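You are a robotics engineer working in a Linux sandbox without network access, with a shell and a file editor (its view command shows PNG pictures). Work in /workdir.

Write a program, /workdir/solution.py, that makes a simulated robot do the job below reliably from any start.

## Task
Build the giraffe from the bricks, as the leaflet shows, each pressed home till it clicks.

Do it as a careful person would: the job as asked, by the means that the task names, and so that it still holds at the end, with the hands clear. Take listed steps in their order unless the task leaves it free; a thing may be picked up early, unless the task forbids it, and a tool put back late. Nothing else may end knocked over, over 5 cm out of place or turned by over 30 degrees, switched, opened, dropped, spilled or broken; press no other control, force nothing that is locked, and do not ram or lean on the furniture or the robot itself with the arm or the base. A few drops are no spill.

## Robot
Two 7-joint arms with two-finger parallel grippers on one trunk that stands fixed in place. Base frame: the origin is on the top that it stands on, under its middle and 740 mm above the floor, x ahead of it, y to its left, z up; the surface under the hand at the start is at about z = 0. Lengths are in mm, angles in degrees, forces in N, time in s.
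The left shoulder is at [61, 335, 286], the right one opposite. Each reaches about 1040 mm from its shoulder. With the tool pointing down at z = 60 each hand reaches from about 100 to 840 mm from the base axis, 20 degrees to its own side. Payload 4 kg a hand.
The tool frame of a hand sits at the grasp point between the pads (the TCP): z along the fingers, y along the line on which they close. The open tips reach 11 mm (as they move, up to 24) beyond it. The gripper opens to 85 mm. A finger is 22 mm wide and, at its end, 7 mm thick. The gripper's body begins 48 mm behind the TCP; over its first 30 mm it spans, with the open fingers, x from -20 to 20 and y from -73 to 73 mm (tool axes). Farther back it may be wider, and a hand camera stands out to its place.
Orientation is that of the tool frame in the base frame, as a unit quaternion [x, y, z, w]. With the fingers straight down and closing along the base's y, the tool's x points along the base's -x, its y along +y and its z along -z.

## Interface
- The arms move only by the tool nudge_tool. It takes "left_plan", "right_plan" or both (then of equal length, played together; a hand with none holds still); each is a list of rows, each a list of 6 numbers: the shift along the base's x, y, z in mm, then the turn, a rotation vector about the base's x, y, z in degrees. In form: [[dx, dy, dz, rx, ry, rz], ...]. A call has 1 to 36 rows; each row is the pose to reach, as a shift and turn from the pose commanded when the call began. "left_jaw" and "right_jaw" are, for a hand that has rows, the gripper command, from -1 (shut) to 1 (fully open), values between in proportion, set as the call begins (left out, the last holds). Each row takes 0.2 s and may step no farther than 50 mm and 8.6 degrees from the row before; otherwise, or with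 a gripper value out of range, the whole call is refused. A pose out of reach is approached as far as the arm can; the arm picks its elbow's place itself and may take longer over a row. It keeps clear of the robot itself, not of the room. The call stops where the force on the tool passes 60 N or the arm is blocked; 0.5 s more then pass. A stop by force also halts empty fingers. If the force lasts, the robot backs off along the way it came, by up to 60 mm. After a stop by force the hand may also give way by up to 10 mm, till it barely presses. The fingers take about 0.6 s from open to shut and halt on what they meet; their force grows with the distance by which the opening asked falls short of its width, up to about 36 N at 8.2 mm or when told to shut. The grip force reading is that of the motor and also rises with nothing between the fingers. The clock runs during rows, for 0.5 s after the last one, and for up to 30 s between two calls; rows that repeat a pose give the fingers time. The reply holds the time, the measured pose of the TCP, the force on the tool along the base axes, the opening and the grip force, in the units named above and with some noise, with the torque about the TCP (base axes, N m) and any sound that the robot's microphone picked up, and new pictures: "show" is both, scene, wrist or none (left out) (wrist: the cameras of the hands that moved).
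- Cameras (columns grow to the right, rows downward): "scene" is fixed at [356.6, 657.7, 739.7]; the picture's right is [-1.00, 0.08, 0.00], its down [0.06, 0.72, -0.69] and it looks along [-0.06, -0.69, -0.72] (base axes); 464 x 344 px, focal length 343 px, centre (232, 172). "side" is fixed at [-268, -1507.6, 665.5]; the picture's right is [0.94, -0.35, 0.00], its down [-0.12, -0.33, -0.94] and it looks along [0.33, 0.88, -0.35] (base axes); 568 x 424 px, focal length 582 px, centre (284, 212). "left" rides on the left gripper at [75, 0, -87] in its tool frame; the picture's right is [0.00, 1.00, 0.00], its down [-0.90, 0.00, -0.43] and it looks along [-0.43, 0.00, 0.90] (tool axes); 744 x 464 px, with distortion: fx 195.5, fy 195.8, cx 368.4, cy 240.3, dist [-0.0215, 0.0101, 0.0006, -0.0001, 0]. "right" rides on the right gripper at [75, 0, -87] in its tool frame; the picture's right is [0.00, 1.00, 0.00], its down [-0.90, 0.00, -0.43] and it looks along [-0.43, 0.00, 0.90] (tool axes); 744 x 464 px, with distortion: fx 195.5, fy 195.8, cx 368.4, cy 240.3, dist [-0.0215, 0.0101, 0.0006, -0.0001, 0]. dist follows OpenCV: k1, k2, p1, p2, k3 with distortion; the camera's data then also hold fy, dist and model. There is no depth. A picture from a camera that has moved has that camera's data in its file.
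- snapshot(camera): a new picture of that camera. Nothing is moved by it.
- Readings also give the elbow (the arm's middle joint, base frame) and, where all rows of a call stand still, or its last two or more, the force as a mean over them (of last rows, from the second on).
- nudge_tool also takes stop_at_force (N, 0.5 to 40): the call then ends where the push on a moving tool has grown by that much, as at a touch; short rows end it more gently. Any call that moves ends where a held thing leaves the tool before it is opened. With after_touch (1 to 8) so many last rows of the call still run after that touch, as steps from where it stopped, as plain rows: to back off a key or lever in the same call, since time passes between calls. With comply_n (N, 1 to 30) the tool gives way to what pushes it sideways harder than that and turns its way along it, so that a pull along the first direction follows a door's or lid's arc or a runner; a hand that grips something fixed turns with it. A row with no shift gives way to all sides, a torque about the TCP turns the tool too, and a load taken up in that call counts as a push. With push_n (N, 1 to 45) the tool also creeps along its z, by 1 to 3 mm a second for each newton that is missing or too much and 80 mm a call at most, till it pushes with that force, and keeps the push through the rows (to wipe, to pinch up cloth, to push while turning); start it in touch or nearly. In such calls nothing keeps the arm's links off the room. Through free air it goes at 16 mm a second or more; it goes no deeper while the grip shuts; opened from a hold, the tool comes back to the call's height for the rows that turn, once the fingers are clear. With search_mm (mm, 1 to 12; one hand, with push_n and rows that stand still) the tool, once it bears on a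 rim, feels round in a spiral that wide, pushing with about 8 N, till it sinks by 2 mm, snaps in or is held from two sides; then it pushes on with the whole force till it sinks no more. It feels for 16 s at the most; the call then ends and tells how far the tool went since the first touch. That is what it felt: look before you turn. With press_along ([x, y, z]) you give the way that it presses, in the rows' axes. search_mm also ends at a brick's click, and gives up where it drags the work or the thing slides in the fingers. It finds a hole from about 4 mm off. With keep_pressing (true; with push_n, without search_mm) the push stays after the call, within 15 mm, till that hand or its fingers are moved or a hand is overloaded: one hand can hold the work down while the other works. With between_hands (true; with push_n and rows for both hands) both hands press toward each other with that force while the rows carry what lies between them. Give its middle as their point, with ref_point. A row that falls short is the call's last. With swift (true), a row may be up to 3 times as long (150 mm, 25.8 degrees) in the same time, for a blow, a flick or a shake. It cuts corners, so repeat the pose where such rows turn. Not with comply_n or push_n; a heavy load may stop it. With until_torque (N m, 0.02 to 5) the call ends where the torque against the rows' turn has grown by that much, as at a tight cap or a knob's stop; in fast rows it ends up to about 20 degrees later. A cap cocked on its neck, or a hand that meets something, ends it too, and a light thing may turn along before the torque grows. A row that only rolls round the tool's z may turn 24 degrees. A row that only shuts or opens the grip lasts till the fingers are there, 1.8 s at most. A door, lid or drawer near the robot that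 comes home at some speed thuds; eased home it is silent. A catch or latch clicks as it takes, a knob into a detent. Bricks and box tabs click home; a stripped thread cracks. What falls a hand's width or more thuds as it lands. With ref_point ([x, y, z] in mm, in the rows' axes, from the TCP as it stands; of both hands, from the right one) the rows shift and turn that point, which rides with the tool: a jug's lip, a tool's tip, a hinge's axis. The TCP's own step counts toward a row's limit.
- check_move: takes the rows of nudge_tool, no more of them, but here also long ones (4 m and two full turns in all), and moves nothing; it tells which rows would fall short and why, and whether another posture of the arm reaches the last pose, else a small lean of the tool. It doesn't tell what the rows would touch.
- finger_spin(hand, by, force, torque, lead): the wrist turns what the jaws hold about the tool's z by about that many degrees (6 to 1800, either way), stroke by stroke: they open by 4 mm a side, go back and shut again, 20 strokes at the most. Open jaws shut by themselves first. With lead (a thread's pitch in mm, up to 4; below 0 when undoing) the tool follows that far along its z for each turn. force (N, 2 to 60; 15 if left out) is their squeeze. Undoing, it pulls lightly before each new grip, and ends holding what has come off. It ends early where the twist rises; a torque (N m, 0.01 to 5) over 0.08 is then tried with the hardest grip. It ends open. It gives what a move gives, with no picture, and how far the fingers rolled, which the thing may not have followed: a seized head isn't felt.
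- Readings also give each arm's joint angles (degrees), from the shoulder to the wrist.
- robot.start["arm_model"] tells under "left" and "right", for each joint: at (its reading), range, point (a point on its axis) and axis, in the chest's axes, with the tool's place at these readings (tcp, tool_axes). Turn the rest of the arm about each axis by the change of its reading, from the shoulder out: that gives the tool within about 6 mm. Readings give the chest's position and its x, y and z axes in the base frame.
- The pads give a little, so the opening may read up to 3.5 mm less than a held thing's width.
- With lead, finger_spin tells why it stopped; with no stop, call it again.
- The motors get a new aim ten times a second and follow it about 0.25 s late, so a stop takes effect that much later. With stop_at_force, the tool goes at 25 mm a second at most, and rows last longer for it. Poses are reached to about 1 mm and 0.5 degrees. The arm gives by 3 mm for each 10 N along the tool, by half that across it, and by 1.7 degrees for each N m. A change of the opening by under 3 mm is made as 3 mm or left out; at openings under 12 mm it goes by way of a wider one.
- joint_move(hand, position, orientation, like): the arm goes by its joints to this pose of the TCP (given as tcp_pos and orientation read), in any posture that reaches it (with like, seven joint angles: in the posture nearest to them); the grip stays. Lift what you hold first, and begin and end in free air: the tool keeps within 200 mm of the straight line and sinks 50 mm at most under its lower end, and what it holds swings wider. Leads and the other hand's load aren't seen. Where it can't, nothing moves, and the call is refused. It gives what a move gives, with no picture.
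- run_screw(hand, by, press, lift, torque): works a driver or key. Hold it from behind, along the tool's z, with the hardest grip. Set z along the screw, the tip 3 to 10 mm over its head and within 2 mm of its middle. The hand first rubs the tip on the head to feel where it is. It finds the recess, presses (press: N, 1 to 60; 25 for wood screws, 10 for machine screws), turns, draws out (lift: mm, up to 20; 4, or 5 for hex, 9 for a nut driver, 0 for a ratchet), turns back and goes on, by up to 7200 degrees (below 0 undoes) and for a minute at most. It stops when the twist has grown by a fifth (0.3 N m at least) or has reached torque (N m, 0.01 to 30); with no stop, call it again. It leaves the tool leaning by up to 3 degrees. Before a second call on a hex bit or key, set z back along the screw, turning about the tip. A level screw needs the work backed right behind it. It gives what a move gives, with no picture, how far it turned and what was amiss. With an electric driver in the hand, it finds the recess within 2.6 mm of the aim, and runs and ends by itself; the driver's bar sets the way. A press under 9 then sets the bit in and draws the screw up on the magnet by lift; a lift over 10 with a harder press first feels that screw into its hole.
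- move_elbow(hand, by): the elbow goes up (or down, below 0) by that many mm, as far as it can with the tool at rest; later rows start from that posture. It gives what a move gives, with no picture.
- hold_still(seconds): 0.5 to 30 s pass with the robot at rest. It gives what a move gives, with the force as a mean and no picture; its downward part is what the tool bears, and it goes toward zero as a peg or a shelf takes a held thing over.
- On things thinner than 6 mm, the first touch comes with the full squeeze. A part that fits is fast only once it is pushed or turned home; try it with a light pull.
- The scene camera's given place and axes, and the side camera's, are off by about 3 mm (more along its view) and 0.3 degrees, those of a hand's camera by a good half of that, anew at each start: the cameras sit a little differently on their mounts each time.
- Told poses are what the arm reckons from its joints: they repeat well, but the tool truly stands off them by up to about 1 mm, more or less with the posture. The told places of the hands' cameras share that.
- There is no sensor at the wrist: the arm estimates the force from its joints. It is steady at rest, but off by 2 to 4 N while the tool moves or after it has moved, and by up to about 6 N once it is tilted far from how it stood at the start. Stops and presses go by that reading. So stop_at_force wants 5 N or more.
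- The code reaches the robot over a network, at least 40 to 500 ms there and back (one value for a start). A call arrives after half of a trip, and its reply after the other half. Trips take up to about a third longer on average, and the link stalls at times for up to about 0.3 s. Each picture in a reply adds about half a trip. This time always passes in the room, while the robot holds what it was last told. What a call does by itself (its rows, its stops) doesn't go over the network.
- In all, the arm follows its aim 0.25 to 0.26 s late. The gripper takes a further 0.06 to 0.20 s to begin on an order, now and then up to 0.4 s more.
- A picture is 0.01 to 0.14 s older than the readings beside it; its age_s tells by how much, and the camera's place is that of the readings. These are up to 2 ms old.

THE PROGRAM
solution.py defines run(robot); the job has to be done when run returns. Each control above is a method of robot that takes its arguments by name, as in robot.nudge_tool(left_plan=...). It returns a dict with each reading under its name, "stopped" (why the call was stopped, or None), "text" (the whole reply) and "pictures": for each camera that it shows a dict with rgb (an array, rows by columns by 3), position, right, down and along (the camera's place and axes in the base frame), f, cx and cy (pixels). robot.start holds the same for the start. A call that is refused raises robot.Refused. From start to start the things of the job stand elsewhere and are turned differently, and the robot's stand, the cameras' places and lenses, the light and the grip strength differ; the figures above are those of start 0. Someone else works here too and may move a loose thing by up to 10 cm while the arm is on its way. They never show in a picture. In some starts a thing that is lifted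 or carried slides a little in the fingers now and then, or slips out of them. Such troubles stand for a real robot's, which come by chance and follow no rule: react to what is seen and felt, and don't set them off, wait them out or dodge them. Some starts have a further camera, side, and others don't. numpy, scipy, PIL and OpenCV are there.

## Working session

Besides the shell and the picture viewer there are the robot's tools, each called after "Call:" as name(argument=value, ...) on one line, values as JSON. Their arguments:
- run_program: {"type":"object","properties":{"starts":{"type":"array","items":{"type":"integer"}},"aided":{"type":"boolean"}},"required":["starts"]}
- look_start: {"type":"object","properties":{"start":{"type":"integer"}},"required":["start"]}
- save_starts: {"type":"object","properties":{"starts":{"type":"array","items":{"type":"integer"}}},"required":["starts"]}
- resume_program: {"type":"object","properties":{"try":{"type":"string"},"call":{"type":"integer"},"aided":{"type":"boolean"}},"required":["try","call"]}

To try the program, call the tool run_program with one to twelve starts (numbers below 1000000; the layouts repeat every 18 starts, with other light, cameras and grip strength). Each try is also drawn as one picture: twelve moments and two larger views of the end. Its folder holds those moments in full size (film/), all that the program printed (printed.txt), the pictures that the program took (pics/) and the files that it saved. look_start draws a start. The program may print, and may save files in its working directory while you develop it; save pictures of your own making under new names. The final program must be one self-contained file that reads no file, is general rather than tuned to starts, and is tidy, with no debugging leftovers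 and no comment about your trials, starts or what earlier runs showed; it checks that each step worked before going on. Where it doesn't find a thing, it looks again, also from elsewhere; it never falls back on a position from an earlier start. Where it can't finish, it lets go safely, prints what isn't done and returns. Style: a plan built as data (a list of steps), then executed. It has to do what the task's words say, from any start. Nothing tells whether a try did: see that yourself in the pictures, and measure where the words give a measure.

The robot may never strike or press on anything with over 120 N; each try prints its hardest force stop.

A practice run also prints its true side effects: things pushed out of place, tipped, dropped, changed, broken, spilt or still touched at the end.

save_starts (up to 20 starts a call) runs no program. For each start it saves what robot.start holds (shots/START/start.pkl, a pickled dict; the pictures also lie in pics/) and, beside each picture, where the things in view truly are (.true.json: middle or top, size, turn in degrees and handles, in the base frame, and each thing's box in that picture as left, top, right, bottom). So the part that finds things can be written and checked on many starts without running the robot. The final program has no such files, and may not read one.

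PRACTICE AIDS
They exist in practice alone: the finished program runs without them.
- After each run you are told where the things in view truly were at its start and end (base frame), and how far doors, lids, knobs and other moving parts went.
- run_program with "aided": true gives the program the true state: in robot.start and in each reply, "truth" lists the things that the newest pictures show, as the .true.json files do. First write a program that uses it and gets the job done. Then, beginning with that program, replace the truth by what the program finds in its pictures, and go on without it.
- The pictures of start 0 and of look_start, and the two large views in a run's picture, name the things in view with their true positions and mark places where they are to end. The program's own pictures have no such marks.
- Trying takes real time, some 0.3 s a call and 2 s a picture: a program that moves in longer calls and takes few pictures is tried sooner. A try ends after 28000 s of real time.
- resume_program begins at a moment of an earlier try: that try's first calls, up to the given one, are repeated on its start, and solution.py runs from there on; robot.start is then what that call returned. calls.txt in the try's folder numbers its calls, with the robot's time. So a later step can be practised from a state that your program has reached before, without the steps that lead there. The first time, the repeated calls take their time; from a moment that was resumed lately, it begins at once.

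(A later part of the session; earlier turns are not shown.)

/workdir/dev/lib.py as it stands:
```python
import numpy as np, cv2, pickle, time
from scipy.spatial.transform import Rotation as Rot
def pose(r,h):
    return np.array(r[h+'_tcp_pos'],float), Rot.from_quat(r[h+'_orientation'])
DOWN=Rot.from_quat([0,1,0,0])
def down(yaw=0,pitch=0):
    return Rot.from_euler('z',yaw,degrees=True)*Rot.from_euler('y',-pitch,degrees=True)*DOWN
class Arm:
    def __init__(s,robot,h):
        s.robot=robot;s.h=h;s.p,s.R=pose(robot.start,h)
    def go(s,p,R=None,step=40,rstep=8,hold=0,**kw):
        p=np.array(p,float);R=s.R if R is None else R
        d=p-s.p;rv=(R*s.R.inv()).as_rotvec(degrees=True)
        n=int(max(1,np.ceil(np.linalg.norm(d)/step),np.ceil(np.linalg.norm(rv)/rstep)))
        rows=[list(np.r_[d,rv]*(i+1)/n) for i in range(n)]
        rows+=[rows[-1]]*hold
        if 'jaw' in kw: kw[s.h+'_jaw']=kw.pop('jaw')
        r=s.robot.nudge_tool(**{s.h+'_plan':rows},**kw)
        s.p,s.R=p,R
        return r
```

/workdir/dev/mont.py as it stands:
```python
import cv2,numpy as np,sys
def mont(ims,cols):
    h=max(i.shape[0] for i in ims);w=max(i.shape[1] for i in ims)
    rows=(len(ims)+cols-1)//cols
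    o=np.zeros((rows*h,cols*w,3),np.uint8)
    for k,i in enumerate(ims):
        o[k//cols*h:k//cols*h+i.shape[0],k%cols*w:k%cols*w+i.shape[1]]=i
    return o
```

Call:
run_program(starts=[0])

```text
start 0: the program ran to its end; ended at 23 s after 11 calls; force stops 0; side effects: none; picture: runs/002_start0/film.png
truly, at the start (base frame, mm): green base plate middle [260.0, 13.0, 5.0], turned 87.0 degrees; brown two-by-two brick middle [369.0, 5.0, 12.0], turned -170.0 degrees; brown two-by-two brick middle [410.0, 87.0, 12.0], turned 101.0 degrees; light green two-by-two brick middle [425.0, 339.0, 12.0], turned -22.0 degrees; yellow two-by-two brick middle [421.0, -106.0, 12.0], turned -155.0 degrees; yellow two-by-two brick middle [256.0, 255.0, 12.0], turned -152.0 degrees; light green two-by-two sloped brick middle [366.0, -262.0, 12.0], turned 142.0 degrees; yellow two-by-six brick middle [133.0, 110.0, 12.0], turned 30.0 degrees; yellow two-by-two sloped brick middle [268.0, -125.0, 12.0], turned -74.0 degrees; orange two-by-two brick middle [259.0, -215.0, 12.0], turned 76.0 degrees; yellow two-by-two brick middle [404.0, 261.0, 12.0], turned -3.0 degrees; orange two-by-two brick middle [101.0, -57.0, 12.0], turned 17.0 degrees; yellow two-by-two brick middle [325.0, -324.0, 12.0], turned -80.0 degrees; orange two-by-two brick middle [350.0, 110.0, 12.0], turned -73.0 degrees; yellow two-by-four brick middle [218.0, -393.0, 12.0], turned -42.0 degrees; brown two-by-two sloped brick middle [459.0, 190.0, 12.0], turned 172.0 degrees
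truly, at the end (base frame, mm): green base plate middle [260.0, 13.0, 5.0], turned 87.0 degrees; brown two-by-two brick middle [369.0, 5.0, 12.0], turned -170.0 degrees; brown two-by-two brick middle [410.0, 87.0, 12.0], turned 101.0 degrees; light green two-by-two brick middle [425.0, 339.0, 12.0], turned -22.0 degrees; yellow two-by-two brick middle [421.0, -106.0, 12.0], turned -155.0 degrees; yellow two-by-two brick middle [256.0, 255.0, 12.0], turned -152.0 degrees; light green two-by-two sloped brick middle [366.0, -262.0, 12.0], turned 142.0 degrees; yellow two-by-six brick middle [133.0, 110.0, 12.0], turned 30.0 degrees; yellow two-by-two sloped brick middle [268.0, -125.0, 12.0], turned -74.0 degrees; orange two-by-two brick middle [259.0, -215.0, 12.0], turned 76.0 degrees; yellow two-by-two brick middle [404.0, 261.0, 12.0], turned -3.0 degrees; orange two-by-two brick middle [101.0, -57.0, 12.0], turned 17.0 degrees; yellow two-by-two brick middle [325.0, -324.0, 12.0], turned -80.0 degrees; orange two-by-two brick middle [350.0, 110.0, 12.0], turned -73.0 degrees; yellow two-by-four brick middle [218.0, -393.0, 12.0], turned -42.0 degrees; brown two-by-two sloped brick middle [459.0, 190.0, 12.0], turned 172.0 degrees
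 [-0.039, 0.953, 0.011, 0.3]
left_wrist_force: [1.2, 0.6, 0.2]
left_mean force: [0.99, 0.86, -0.3]
left_torque: [0.07, 0.07, 0.07]
left_grip_width: 85.3
left_gripper_force: 0.0
left_joint angles: [28.7, 24.2, -4.3, 118.7, 71.6, 22.9, 78.9]
left_elbow: [213.9, 252.1, 670.0]
right_tcp_pos: [460.5, -288.5, 319.7]
right_orientation: [-0.001, 1.0, -0.001, 0.0]
right_wrist_force: [1.1, -0.3, -0.2]
right_mean force: [1.04, -0.21, -0.26]
right_torque: [0.08, 0.15, 0.02]
right_grip_width: 85.3
right_gripper_force: 0.0
right_joint angles: [-42.5, 34.6, -83.1, 87.5, 34.4, 88.2, 139.7]
right_elbow: [225.0, -496.1, 636.0]
left joints allow a turn about the tool's z of: [100.0, -360.0]
chest position: [0.2, 0.0, 285.8]
chest axes: [[1.0, 0.0, 0.0], [0.0, 1.0, 0.0], [0.0, 0.0, 1.0]]
2.526615619659424 time: 20.5
left_tcp_pos: [554.8, 1.4, 165.2]
left_orientation: [-0.039, 0.953, 0.011, 0.3]
left_wrist_force: [1.1, 1.2, 2.4]
left_mean force: [0.82, 0.67, 1.33]
left_torque: [-0.13, 0.22, -0.03]
left_grip_width: 85.3
left_gripper_force: 0.1
left_joint angles: [39.1, 35.1, -11.9, 98.3, 59.7, 39.8, 82.6]
left_elbow: [250.0, 182.0, 631.1]
right_tcp_pos: [460.5, -288.6, 319.7]
right_orientation: [-0.001, 1.0, -0.001, 0.0]
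right_wrist_force: [1.1, -0.2, -0.1]
right_mean force: [1.07, -0.21, -0.18]
right_torque: [0.08, 0.17, 0.0]
right_grip_width: 85.3
right_gripper_force: 0.1
right_joint angles: [-42.5, 34.6, -83.1, 87.5, 34.4, 88.2, 139.7]
right_elbow: [225.0, -496.1, 636.0]
left joints allow a turn about the tool's z of: [100.0, -360.0]
chest position: [0.2, 0.0, 285.8]
chest axes: [[1.0, 0.0, 0.0], [0.0, 1.0, 0.0], [0.0, 0.0, 1.0]]
2.3893749713897705 time: 22.6
left_tcp_pos: [566.2, -147.5, 165.0]
left_orientation: [-0.038, 0.953, 0.011, 0.3]
left_wrist_force: [0.9, 1.7, 0.5]
left_mean force: [0.83, 0.76, 0.75]
left_torque: [-0.2, 0.18, -0.11]
left_grip_width: 85.3
left_gripper_force: 0.0
left_joint angles: [48.5, 49.4, -15.4, 69.3, 53.1, 56.2, 89.8]
left_elbow: [275.1, 95.1, 561.1]
right_tcp_pos: [460.5, -288.7, 319.7]
right_orientation: [-0.001, 1.0, -0.001, 0.0]
right_wrist_force: [1.0, -0.2, -0.1]
right_mean force: [1.07, -0.19, -0.2]
right_torque: [0.08, 0.15, 0.01]
right_grip_width: 85.3
right_gripper_force: 0.0
right_joint angles: [-42.5, 34.6, -83.1, 87.5, 34.4, 88.2, 139.7]
right_elbow: [225.0, -496.1, 636.0]
left joints allow a turn about the tool's z of: [90.0, -330.0]
chest position: [0.2, 0.0, 285.8]
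chest axes: [[1.0, 0.0, 0.0], [0.0, 1.0, 0.0], [0.0, 0.0, 1.0]]
```

```bash
cd /workdir; ls -R runs/002_start0 | head -70; head -3 runs/002_start0/printed.txt; cat runs/002_start0/calls.txt | cut -c1-200; python3 -c "
import sys;sys.path.insert(0,'dev')
from mont import *
import pickle
o=pickle.load(open('runs/002_start0/out.pkl','rb'))
print(o[0].keys())
ims=[cv2.rotate(r['pictures']['left']['rgb'][...,::-1],cv2.ROTATE_180) for r in o]
cv2.imwrite('view/a.png',mont([ims[0],ims[2],ims[5],ims[8]],2))
"
```

```text
runs/002_start0:
calls.txt
film
film.png
out.pkl
pics
printed.txt
solution.py

runs/002_start0/film:
00_0s.png
01_0s.png
02_6s.png
03_6s.png
04_6s.png
05_12s.png
06_12s.png
07_18s.png
08_18s.png
09_18s.png
10_23s.png
11_23s.png

runs/002_start0/pics:
000_left.json
000_left.png
000_right.json
000_right.png
000_scene.json
000_scene.png
000_side.json
000_side.png
002_left.json
002_left.png
003_left.json
003_left.png
005_left.json
005_left.png
006_left.json
006_left.png
007_left.json
007_left.png
009_left.json
009_left.png
010_left.json
010_left.png
011_left.json
011_left.png
013_left.json
013_left.png
014_left.json
014_left.png
['Refused', 'start']
[-0.87193675 -0.06707206  0.48500212]
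2.080195665359497 time: 3.7
1 1.8 s nudge_tool
2 3.7 s nudge_tool
3 6.2 s nudge_tool
4 8.3 s nudge_tool
5 10.4 s nudge_tool
6 12.3 s nudge_tool
7 14.5 s nudge_tool
8 16.6 s nudge_tool
9 18.3 s nudge_tool
10 20.5 s nudge_tool
11 22.6 s nudge_tool
dict_keys(['stopped', 'text', 'time', 'left_tcp_pos', 'left_orientation', 'left_wrist_force', 'left_mean force', 'left_torque', 'left_grip_width', 'left_gripper_force', 'left_joint angles', 'left_elbow', 'right_tcp_pos', 'right_orientation', 'right_wrist_force', 'right_mean force', 'right_torque', 'right_grip_width', 'right_gripper_force', 'right_joint angles', 'right_elbow', "left joints allow a turn about the tool's z of", 'chest position', 'chest axes', 'pictures'])
```

View /workdir/view/a.png

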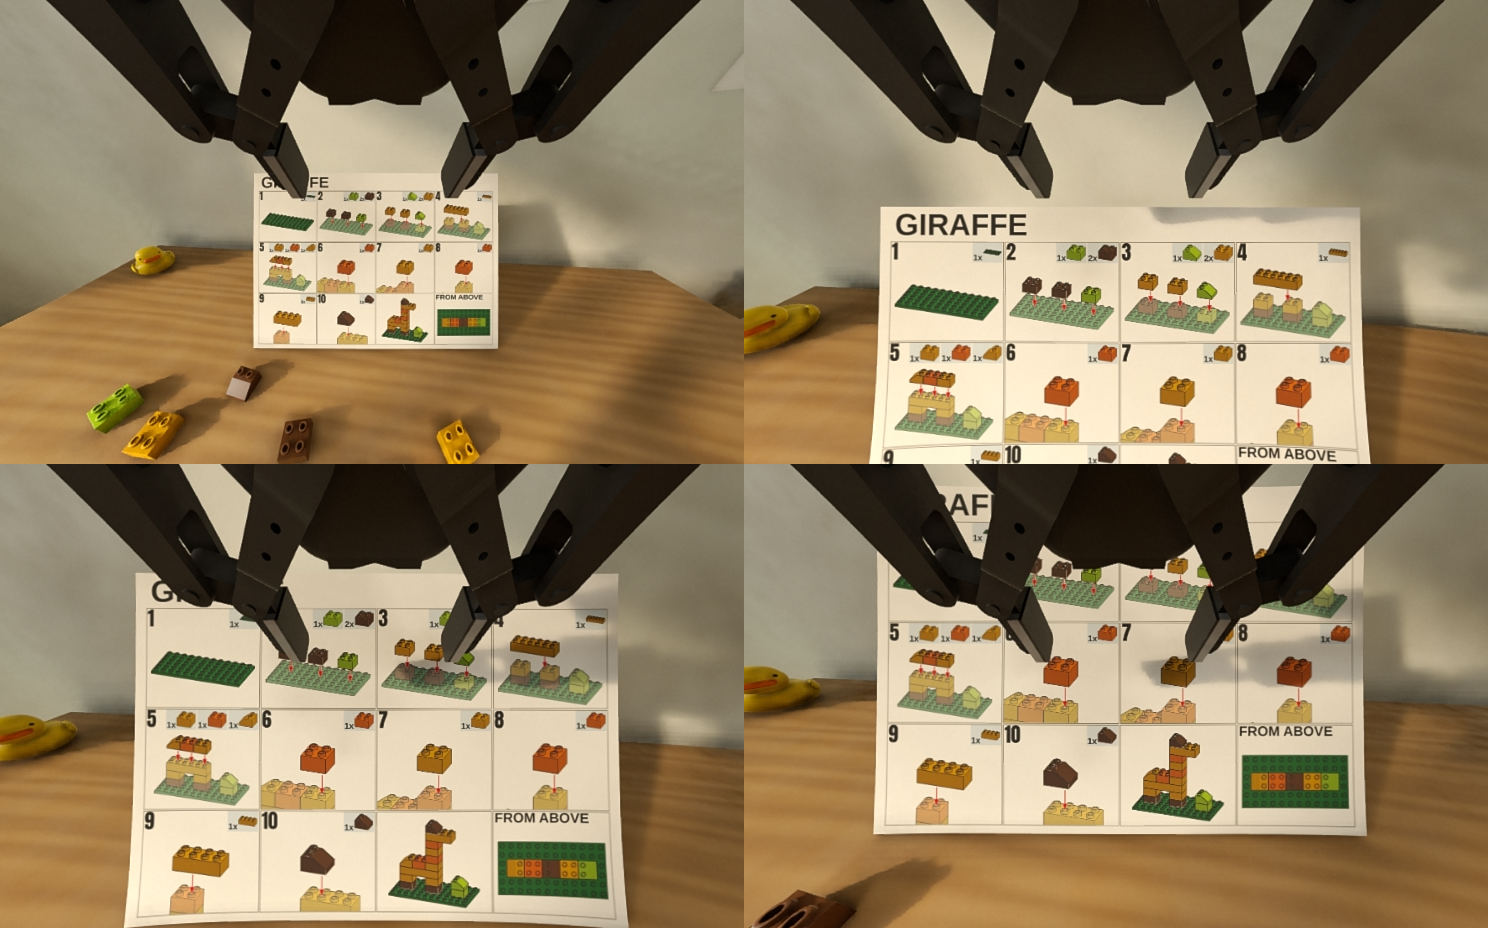

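```bash
cd /workdir; python3 -c "
import sys;sys.path.insert(0,'dev')
from mont import *
import pickle
o=pickle.load(open('runs/002_start0/out.pkl','rb'))
ims=[cv2.rotate(r['pictures']['left']['rgb'][...,::-1],cv2.ROTATE_180) for r in o]
z=lambda im,x0,y0,x1,y1,k:cv2.resize(im[y0:y1,x0:x1],None,fx=k,fy=k,interpolation=cv2.INTER_LANCZOS4)
cv2.imwrite('view/a.png',mont([z(ims[2],260,240,378,342,6),z(ims[2],376,240,494,342,6),z(ims[2],490,240,608,342,6),z(ims[2],142,340,260,442,6)],2))
cv2.imwrite('view/b.png',mont([z(ims[8],142,260,260,362,6),z(ims[8],260,260,378,362,6),z(ims[8],376,260,494,362,6),z(ims[8],492,260,612,362,6)],2))
"
```

```text
(no output)
```

View /workdir/view/a.png

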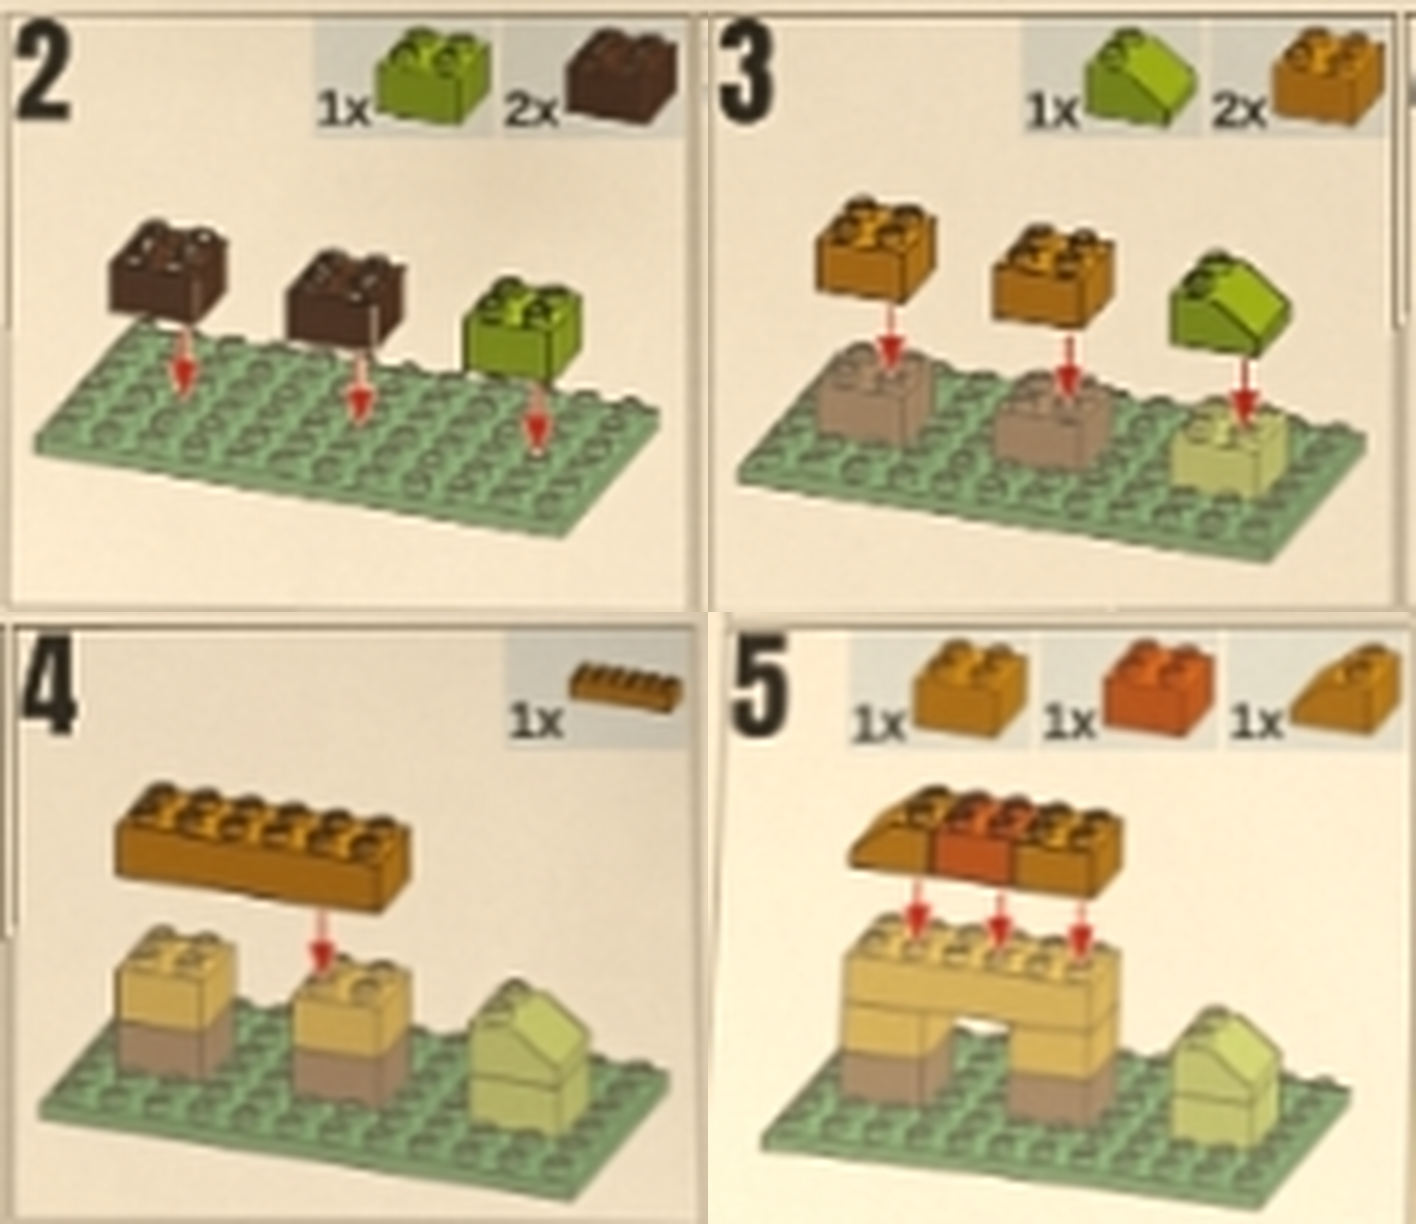

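View /workdir/view/b.png

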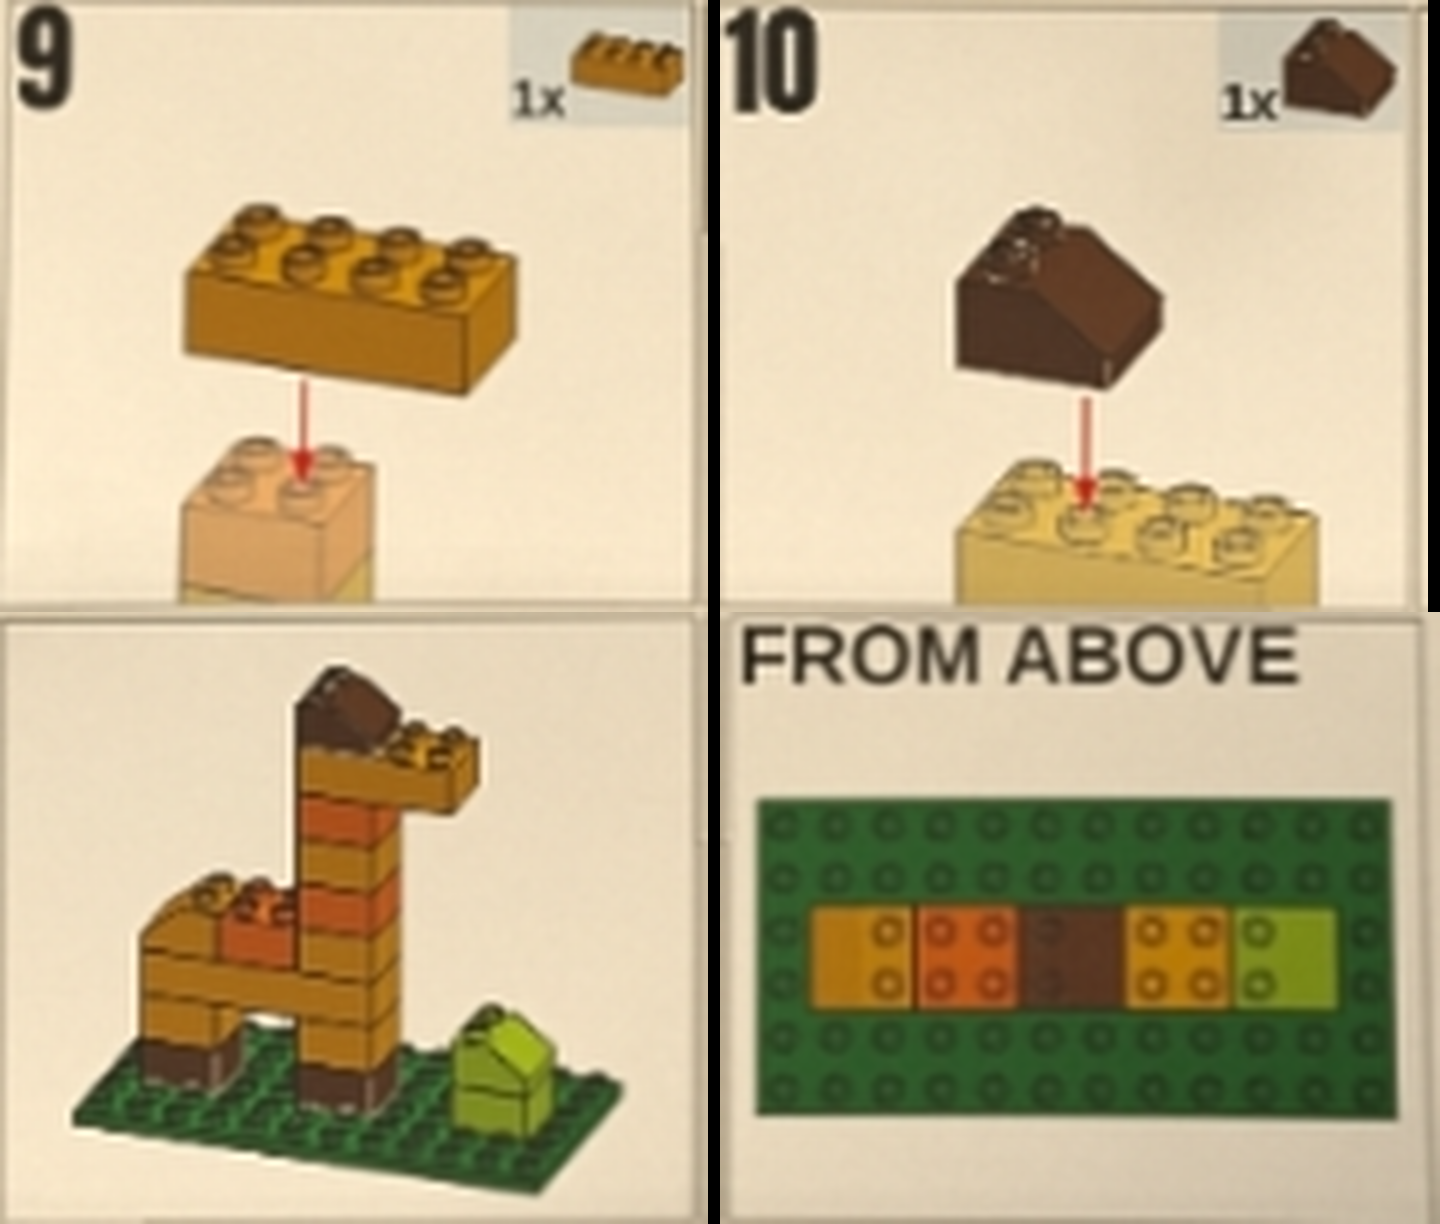

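```bash
cd /workdir; python3 -c "
import sys;sys.path.insert(0,'dev')
from mont import *
import json,glob
ims=[]
for s in range(18):
    best=None
    for h in ['left','right']:
        n=len(json.load(open(f'shots/{s}/pics/000_{h}.true.json'))['things'])
        y=json.load(open(f'shots/{s}/pics/000_{h}.json'))['position'][1]
        pl=[t for f in glob.glob(f'shots/{s}/pics/*.true.json') for t in json.load(open(f))['things']]
        n=-abs(y-np.mean([t['centre'][1] for t in pl]))
        if best is None or n>best[0]: best=(n,h)
    ims.append(cv2.imread(f'shots/{s}/pics/000_{best[1]}.png')[:330,60:690])
cv2.imwrite('view/a.png',mont(ims[:9],3))
cv2.imwrite('view/b.png',mont(ims[9:],3))
"
```

```text
(no output)
```

View /workdir/view/a.png

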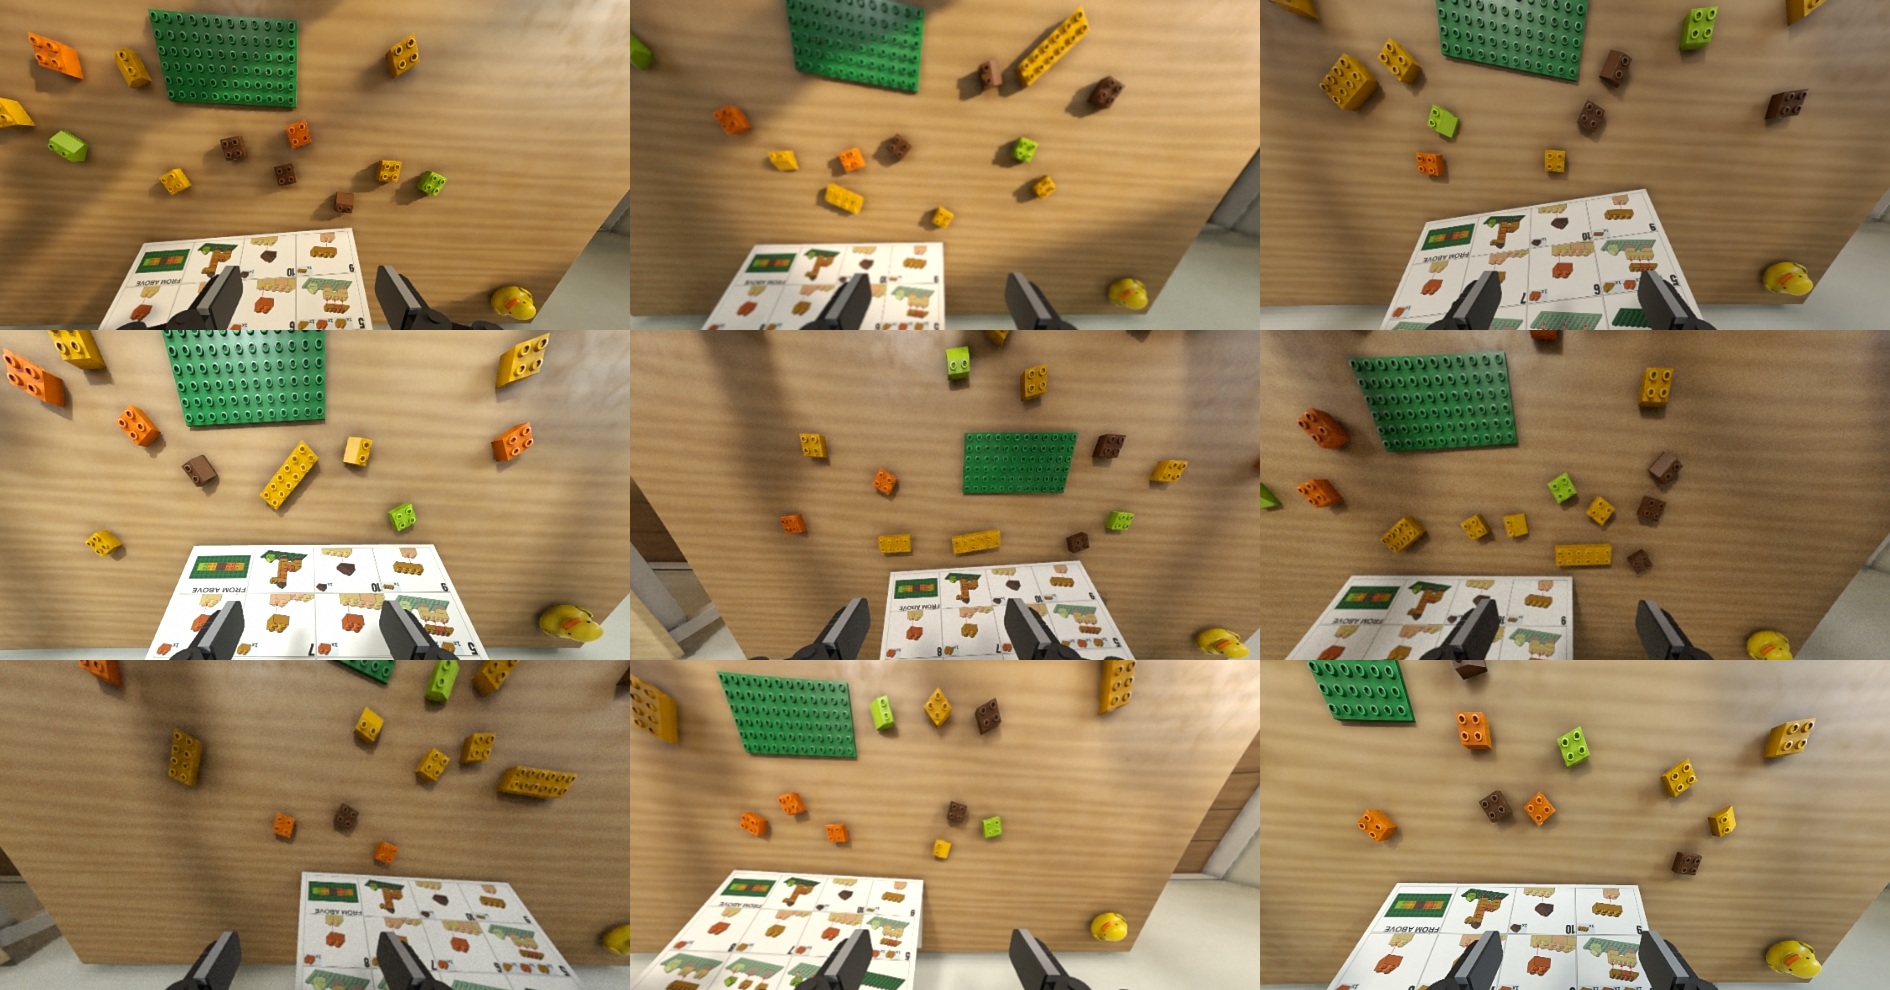

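View /workdir/view/b.png

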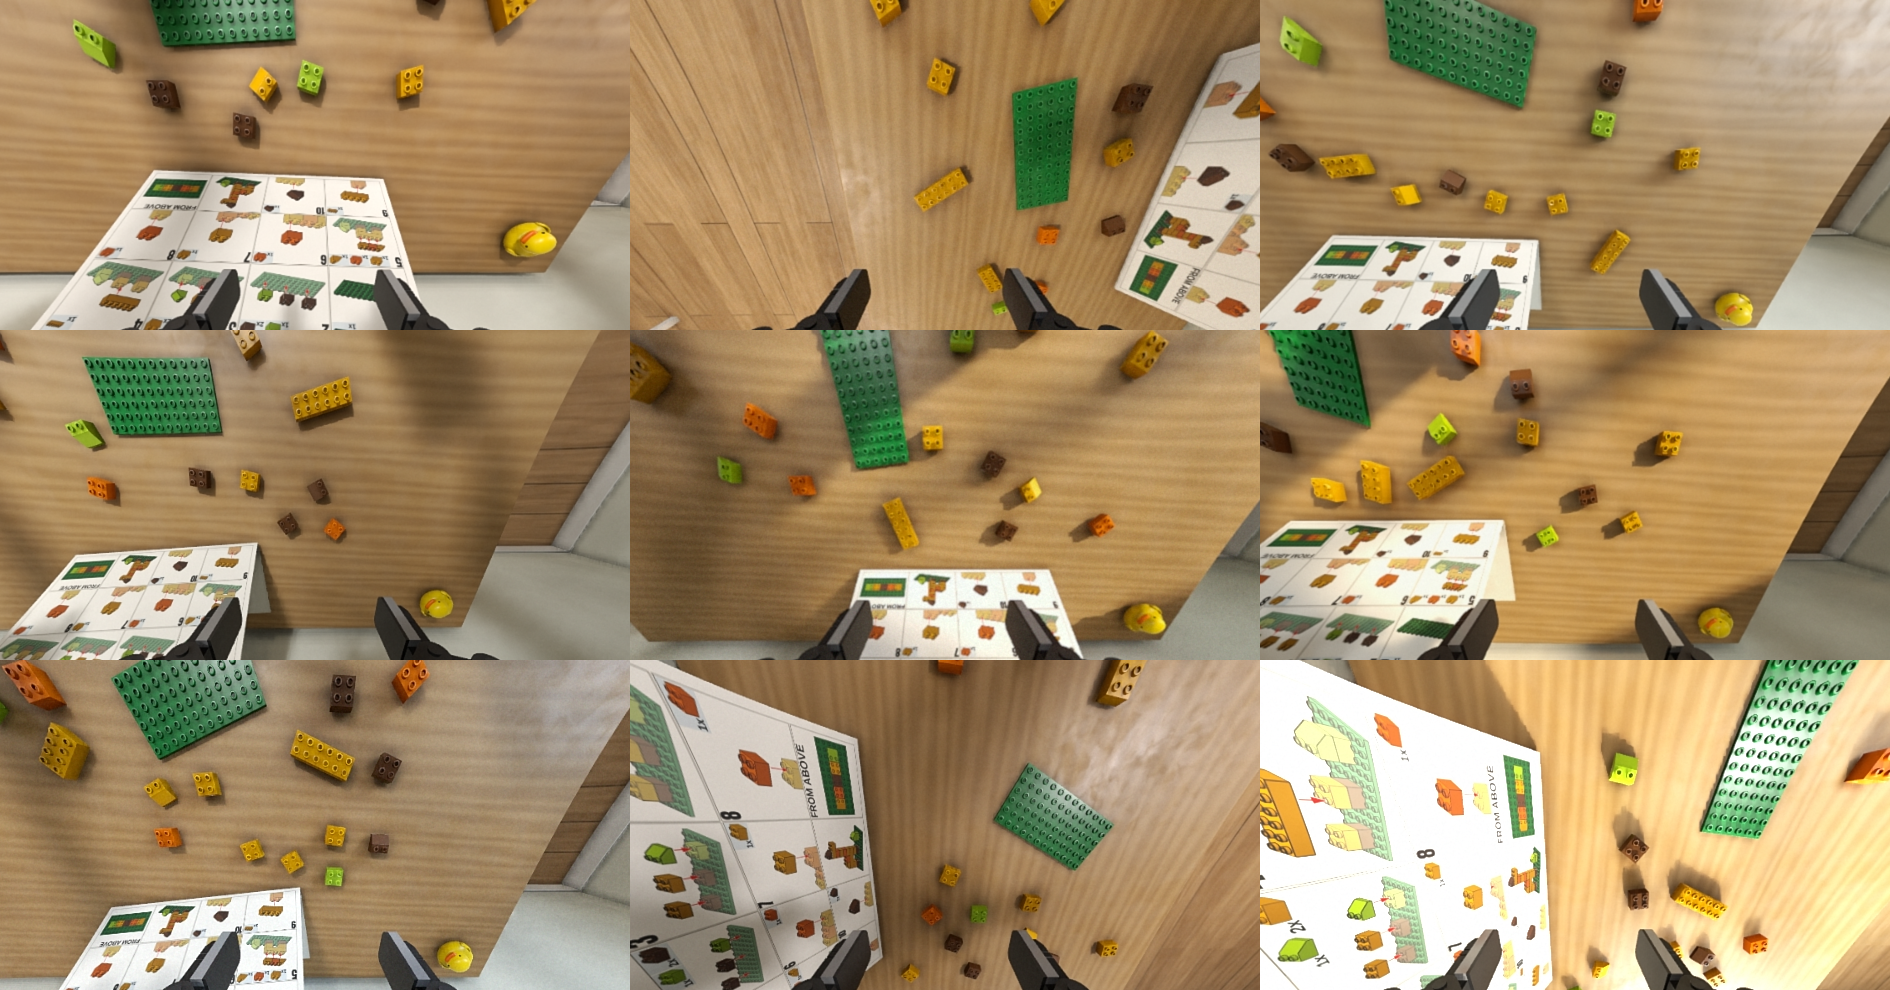

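```bash
cd /workdir; cat > dev/truth.py <<'E'
import json,glob,numpy as np,pickle
def truth(st):
    T={}
    for f in glob.glob(f'/workdir/shots/{st}/pics/*.true.json'):
        for t in json.load(open(f))['things']:
            T[(t['name'],tuple(t['centre']))]=t
    return list(T.values())
def start(st): return pickle.load(open(f'/workdir/shots/{st}/start.pkl','rb'))
E
cat > dev/plot.py <<'E'
import sys;sys.path.insert(0,'dev')
from mont import *
from truth import *
ims=[]
k=.26
for st in range(18):
    im=np.full((int(1100*k),int(1250*k),3),255,np.uint8)
    f=lambda x,y:(int((625-y)*k),int((980-x)*k))
    for y in (330,-330):
        cv2.circle(im,f(60,y),int(46*k),(120,120,120),-1)
        cv2.circle(im,f(60,y),int(250*k),(200,200,200),1)
        cv2.circle(im,f(60,y),int(720*k),(200,200,200),1)
    cv2.circle(im,f(0,0),int(40*k),(60,60,60),-1)
    out=[]
    for t in truth(st):
        c=np.array(t['centre'][:2]);a=np.radians(t['yaw']);R=np.array([[np.cos(a),-np.sin(a)],[np.sin(a),np.cos(a)]])
        P=[c+R@(np.array(s)*t['size'][:2])/2 for s in [(1,1),(1,-1),(-1,-1),(-1,1)]]
        col={'gre':(0,120,0),'bro':(20,40,90),'lig':(0,220,120),'yel':(0,200,240),'ora':(0,100,255)}[t['name'][:3]]
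        cv2.fillPoly(im,[np.array([f(*p) for p in P])],col)
        d=sorted([np.hypot(c[0]-60,c[1]-330),np.hypot(c[0]-60,c[1]+330)])
        if (d[0]<260 and d[1]>640) or np.hypot(*c)<130 or d[0]>680 or d[0]<150: out.append((t['centre'][:2],np.round(d).tolist()))
    print(st,out)
    cv2.putText(im,str(st),(5,20),0,.7,(0,0,0),2);cv2.rectangle(im,(0,0),(im.shape[1]-1,im.shape[0]-1),(0,0,0))
    ims.append(im)
cv2.imwrite('view/a.png',mont(ims,5))
E
python3 dev/plot.py
```

```text
0 [([101.0, -57.0], [276.0, 389.0]), ([218.0, -393.0], [170.0, 740.0])]
1 [([286.0, 394.0], [235.0, 758.0]), ([95.0, 67.0], [265.0, 399.0]), ([239.0, -323.0], [179.0, 677.0]), ([235.0, 293.0], [179.0, 647.0]), ([27.0, 237.0], [99.0, 568.0])]
2 [([120.0, -228.0], [118.0, 561.0]), ([213.0, 368.0], [158.0, 715.0]), ([84.0, 60.0], [271.0, 391.0])]
3 [([57.0, 85.0], [245.0, 415.0]), ([183.0, 418.0], [151.0, 758.0]), ([132.0, -268.0], [95.0, 602.0]), ([245.0, 373.0], [190.0, 727.0])]
4 [([288.0, 373.0], [232.0, 739.0]), ([103.0, 47.0], [286.0, 379.0]), ([92.0, 243.0], [93.0, 574.0])]
5 [([246.0, -339.0], [186.0, 694.0]), ([126.0, -259.0], [97.0, 593.0])]
6 [([209.0, 315.0], [150.0, 662.0]), ([32.0, 89.0], [243.0, 420.0]), ([242.0, 407.0], [198.0, 759.0]), ([197.0, -395.0], [152.0, 738.0]), ([299.0, -313.0], [240.0, 686.0]), ([20.0, 257.0], [83.0, 588.0])]
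7 [([109.0, 17.0], [317.0, 350.0]), ([181.0, 387.0], [134.0, 727.0]), ([45.0, -211.0], [120.0, 541.0]), ([237.0, -328.0], [177.0, 681.0])]
8 []
9 [([200.0, -355.0], [142.0, 699.0]), ([162.0, -290.0], [110.0, 628.0]), ([190.0, -410.0], [153.0, 751.0])]
10 [([68.0, -205.0], [125.0, 535.0]), ([240.0, -308.0], [181.0, 663.0]), ([777.0, -86.0], [757.0, 829.0]), ([714.0, -6.0], [730.0, 735.0])]
11 [([288.0, -285.0], [232.0, 656.0]), ([279.0, -371.0], [223.0, 734.0]), ([172.0, 298.0], [116.0, 638.0])]
12 [([122.0, 262.0], [92.0, 595.0]), ([283.0, 289.0], [227.0, 658.0]), ([136.0, 410.0], [110.0, 744.0]), ([293.0, -390.0], [241.0, 757.0])]
13 [([218.0, 381.0], [166.0, 728.0]), ([245.0, -351.0], [186.0, 706.0]), ([119.0, 236.0], [111.0, 569.0])]
14 [([149.0, 530.0], [219.0, 865.0]), ([105.0, 421.0], [102.0, 752.0])]
15 [([307.0, 261.0], [256.0, 641.0]), ([238.0, -323.0], [178.0, 677.0])]
16 [([742.0, -1.0], [757.0, 758.0]), ([751.0, -155.0], [713.0, 844.0]), ([900.0, 1.0], [902.0, 903.0])]
17 [([839.0, -155.0], [798.0, 918.0]), ([709.0, 43.0], [710.0, 749.0]), ([778.0, 46.0], [772.0, 810.0]), ([759.0, -102.0], [735.0, 822.0]), ([782.0, 156.0], [743.0, 870.0]), ([721.0, 108.0], [697.0, 793.0])]
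```

View /workdir/view/a.png

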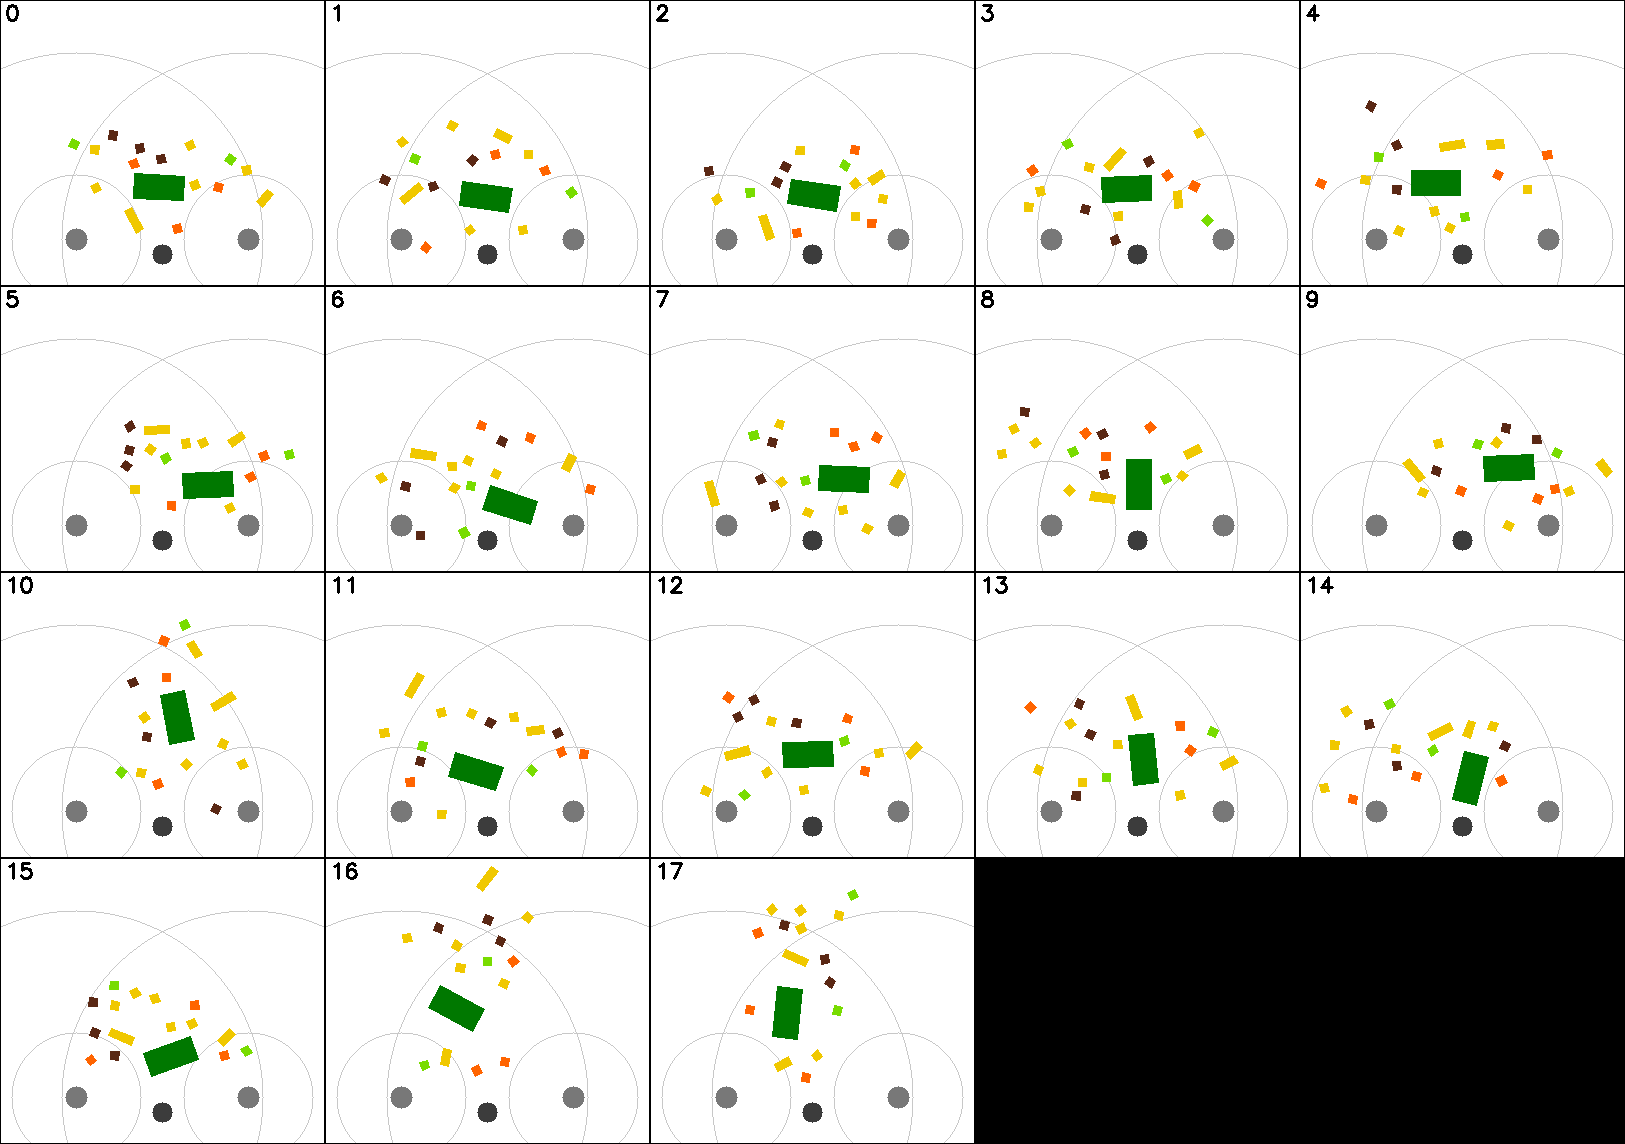

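```bash
cd /workdir; cat >> dev/lib.py <<'E'
def brief(r,h):
    std={'stopped','text','time','pictures','truth','chest position','chest axes'}
    ex={k:v for k,v in r.items() if k not in std and not k.startswith(('left_','right_')) and 'joints allow' not in k}
    lines=[l for l in r['text'].split('\n') if not l.startswith(('left_','right_','time:','chest','left joints','right joints'))]
    return f"t={r.get('time')} p={r.get(h+'_tcp_pos')} q={r.get(h+'_orientation')} F={r.get(h+'_wrist_force')} T={r.get(h+'_torque')} w={r.get(h+'_grip_width')} gf={r.get(h+'_gripper_force')} J={r.get(h+'_joint angles')} stopped={r['stopped']} {lines} {ex}"
E
cat dev/lib.py > solution.py; cat >> solution.py <<'E'
def run(robot):
    L=Arm(robot,'left');out=[]
    def log(n,r):
        print(n,brief(r,'left'));out.append((n,r));return r
    for p in ([120,200,30],[218,-393,30],[57,85,30],[260,330,30]):
        r=robot.check_move(left_plan=[list(np.array(p)-L.p)+[0,0,0]])
        print(p,r)
    p=[369,5,100];R=down(10)
    r=log('jm',robot.joint_move(hand='left',position=p,orientation=list(R.as_quat())))
    L.p,L.R=np.array(p,float),R
    log('look',L.go([369,5,70],hold=2,show='wrist',jaw=0.3))
    log('down',L.go([369,5,30.5],hold=2,show='wrist'))
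    log('close',L.go([369,5,30.5],hold=3,jaw=-1,show='wrist'))
    log('lift',L.go([369,5,70],hold=1,show='wrist'))
    log('over',L.go([260,13,60],down(-3),hold=2,show='wrist'))
    log('near',L.go([260,13,44],hold=2,show='wrist'))
    r=log('press',robot.nudge_tool(left_plan=[[0]*6]*5,push_n=30,search_mm=4,show='wrist'))
    print(r['text']);print(r['truth'][:2])
    L.p,_=pose(r,'left')
    log('open',L.go(L.p,hold=2,jaw=0.2,show='wrist'))
    log('up',L.go(L.p+[0,0,50],hold=1,show='wrist'))
    pickle.dump(out,open('out.pkl','wb'))
E
```

```text
(no output)
```

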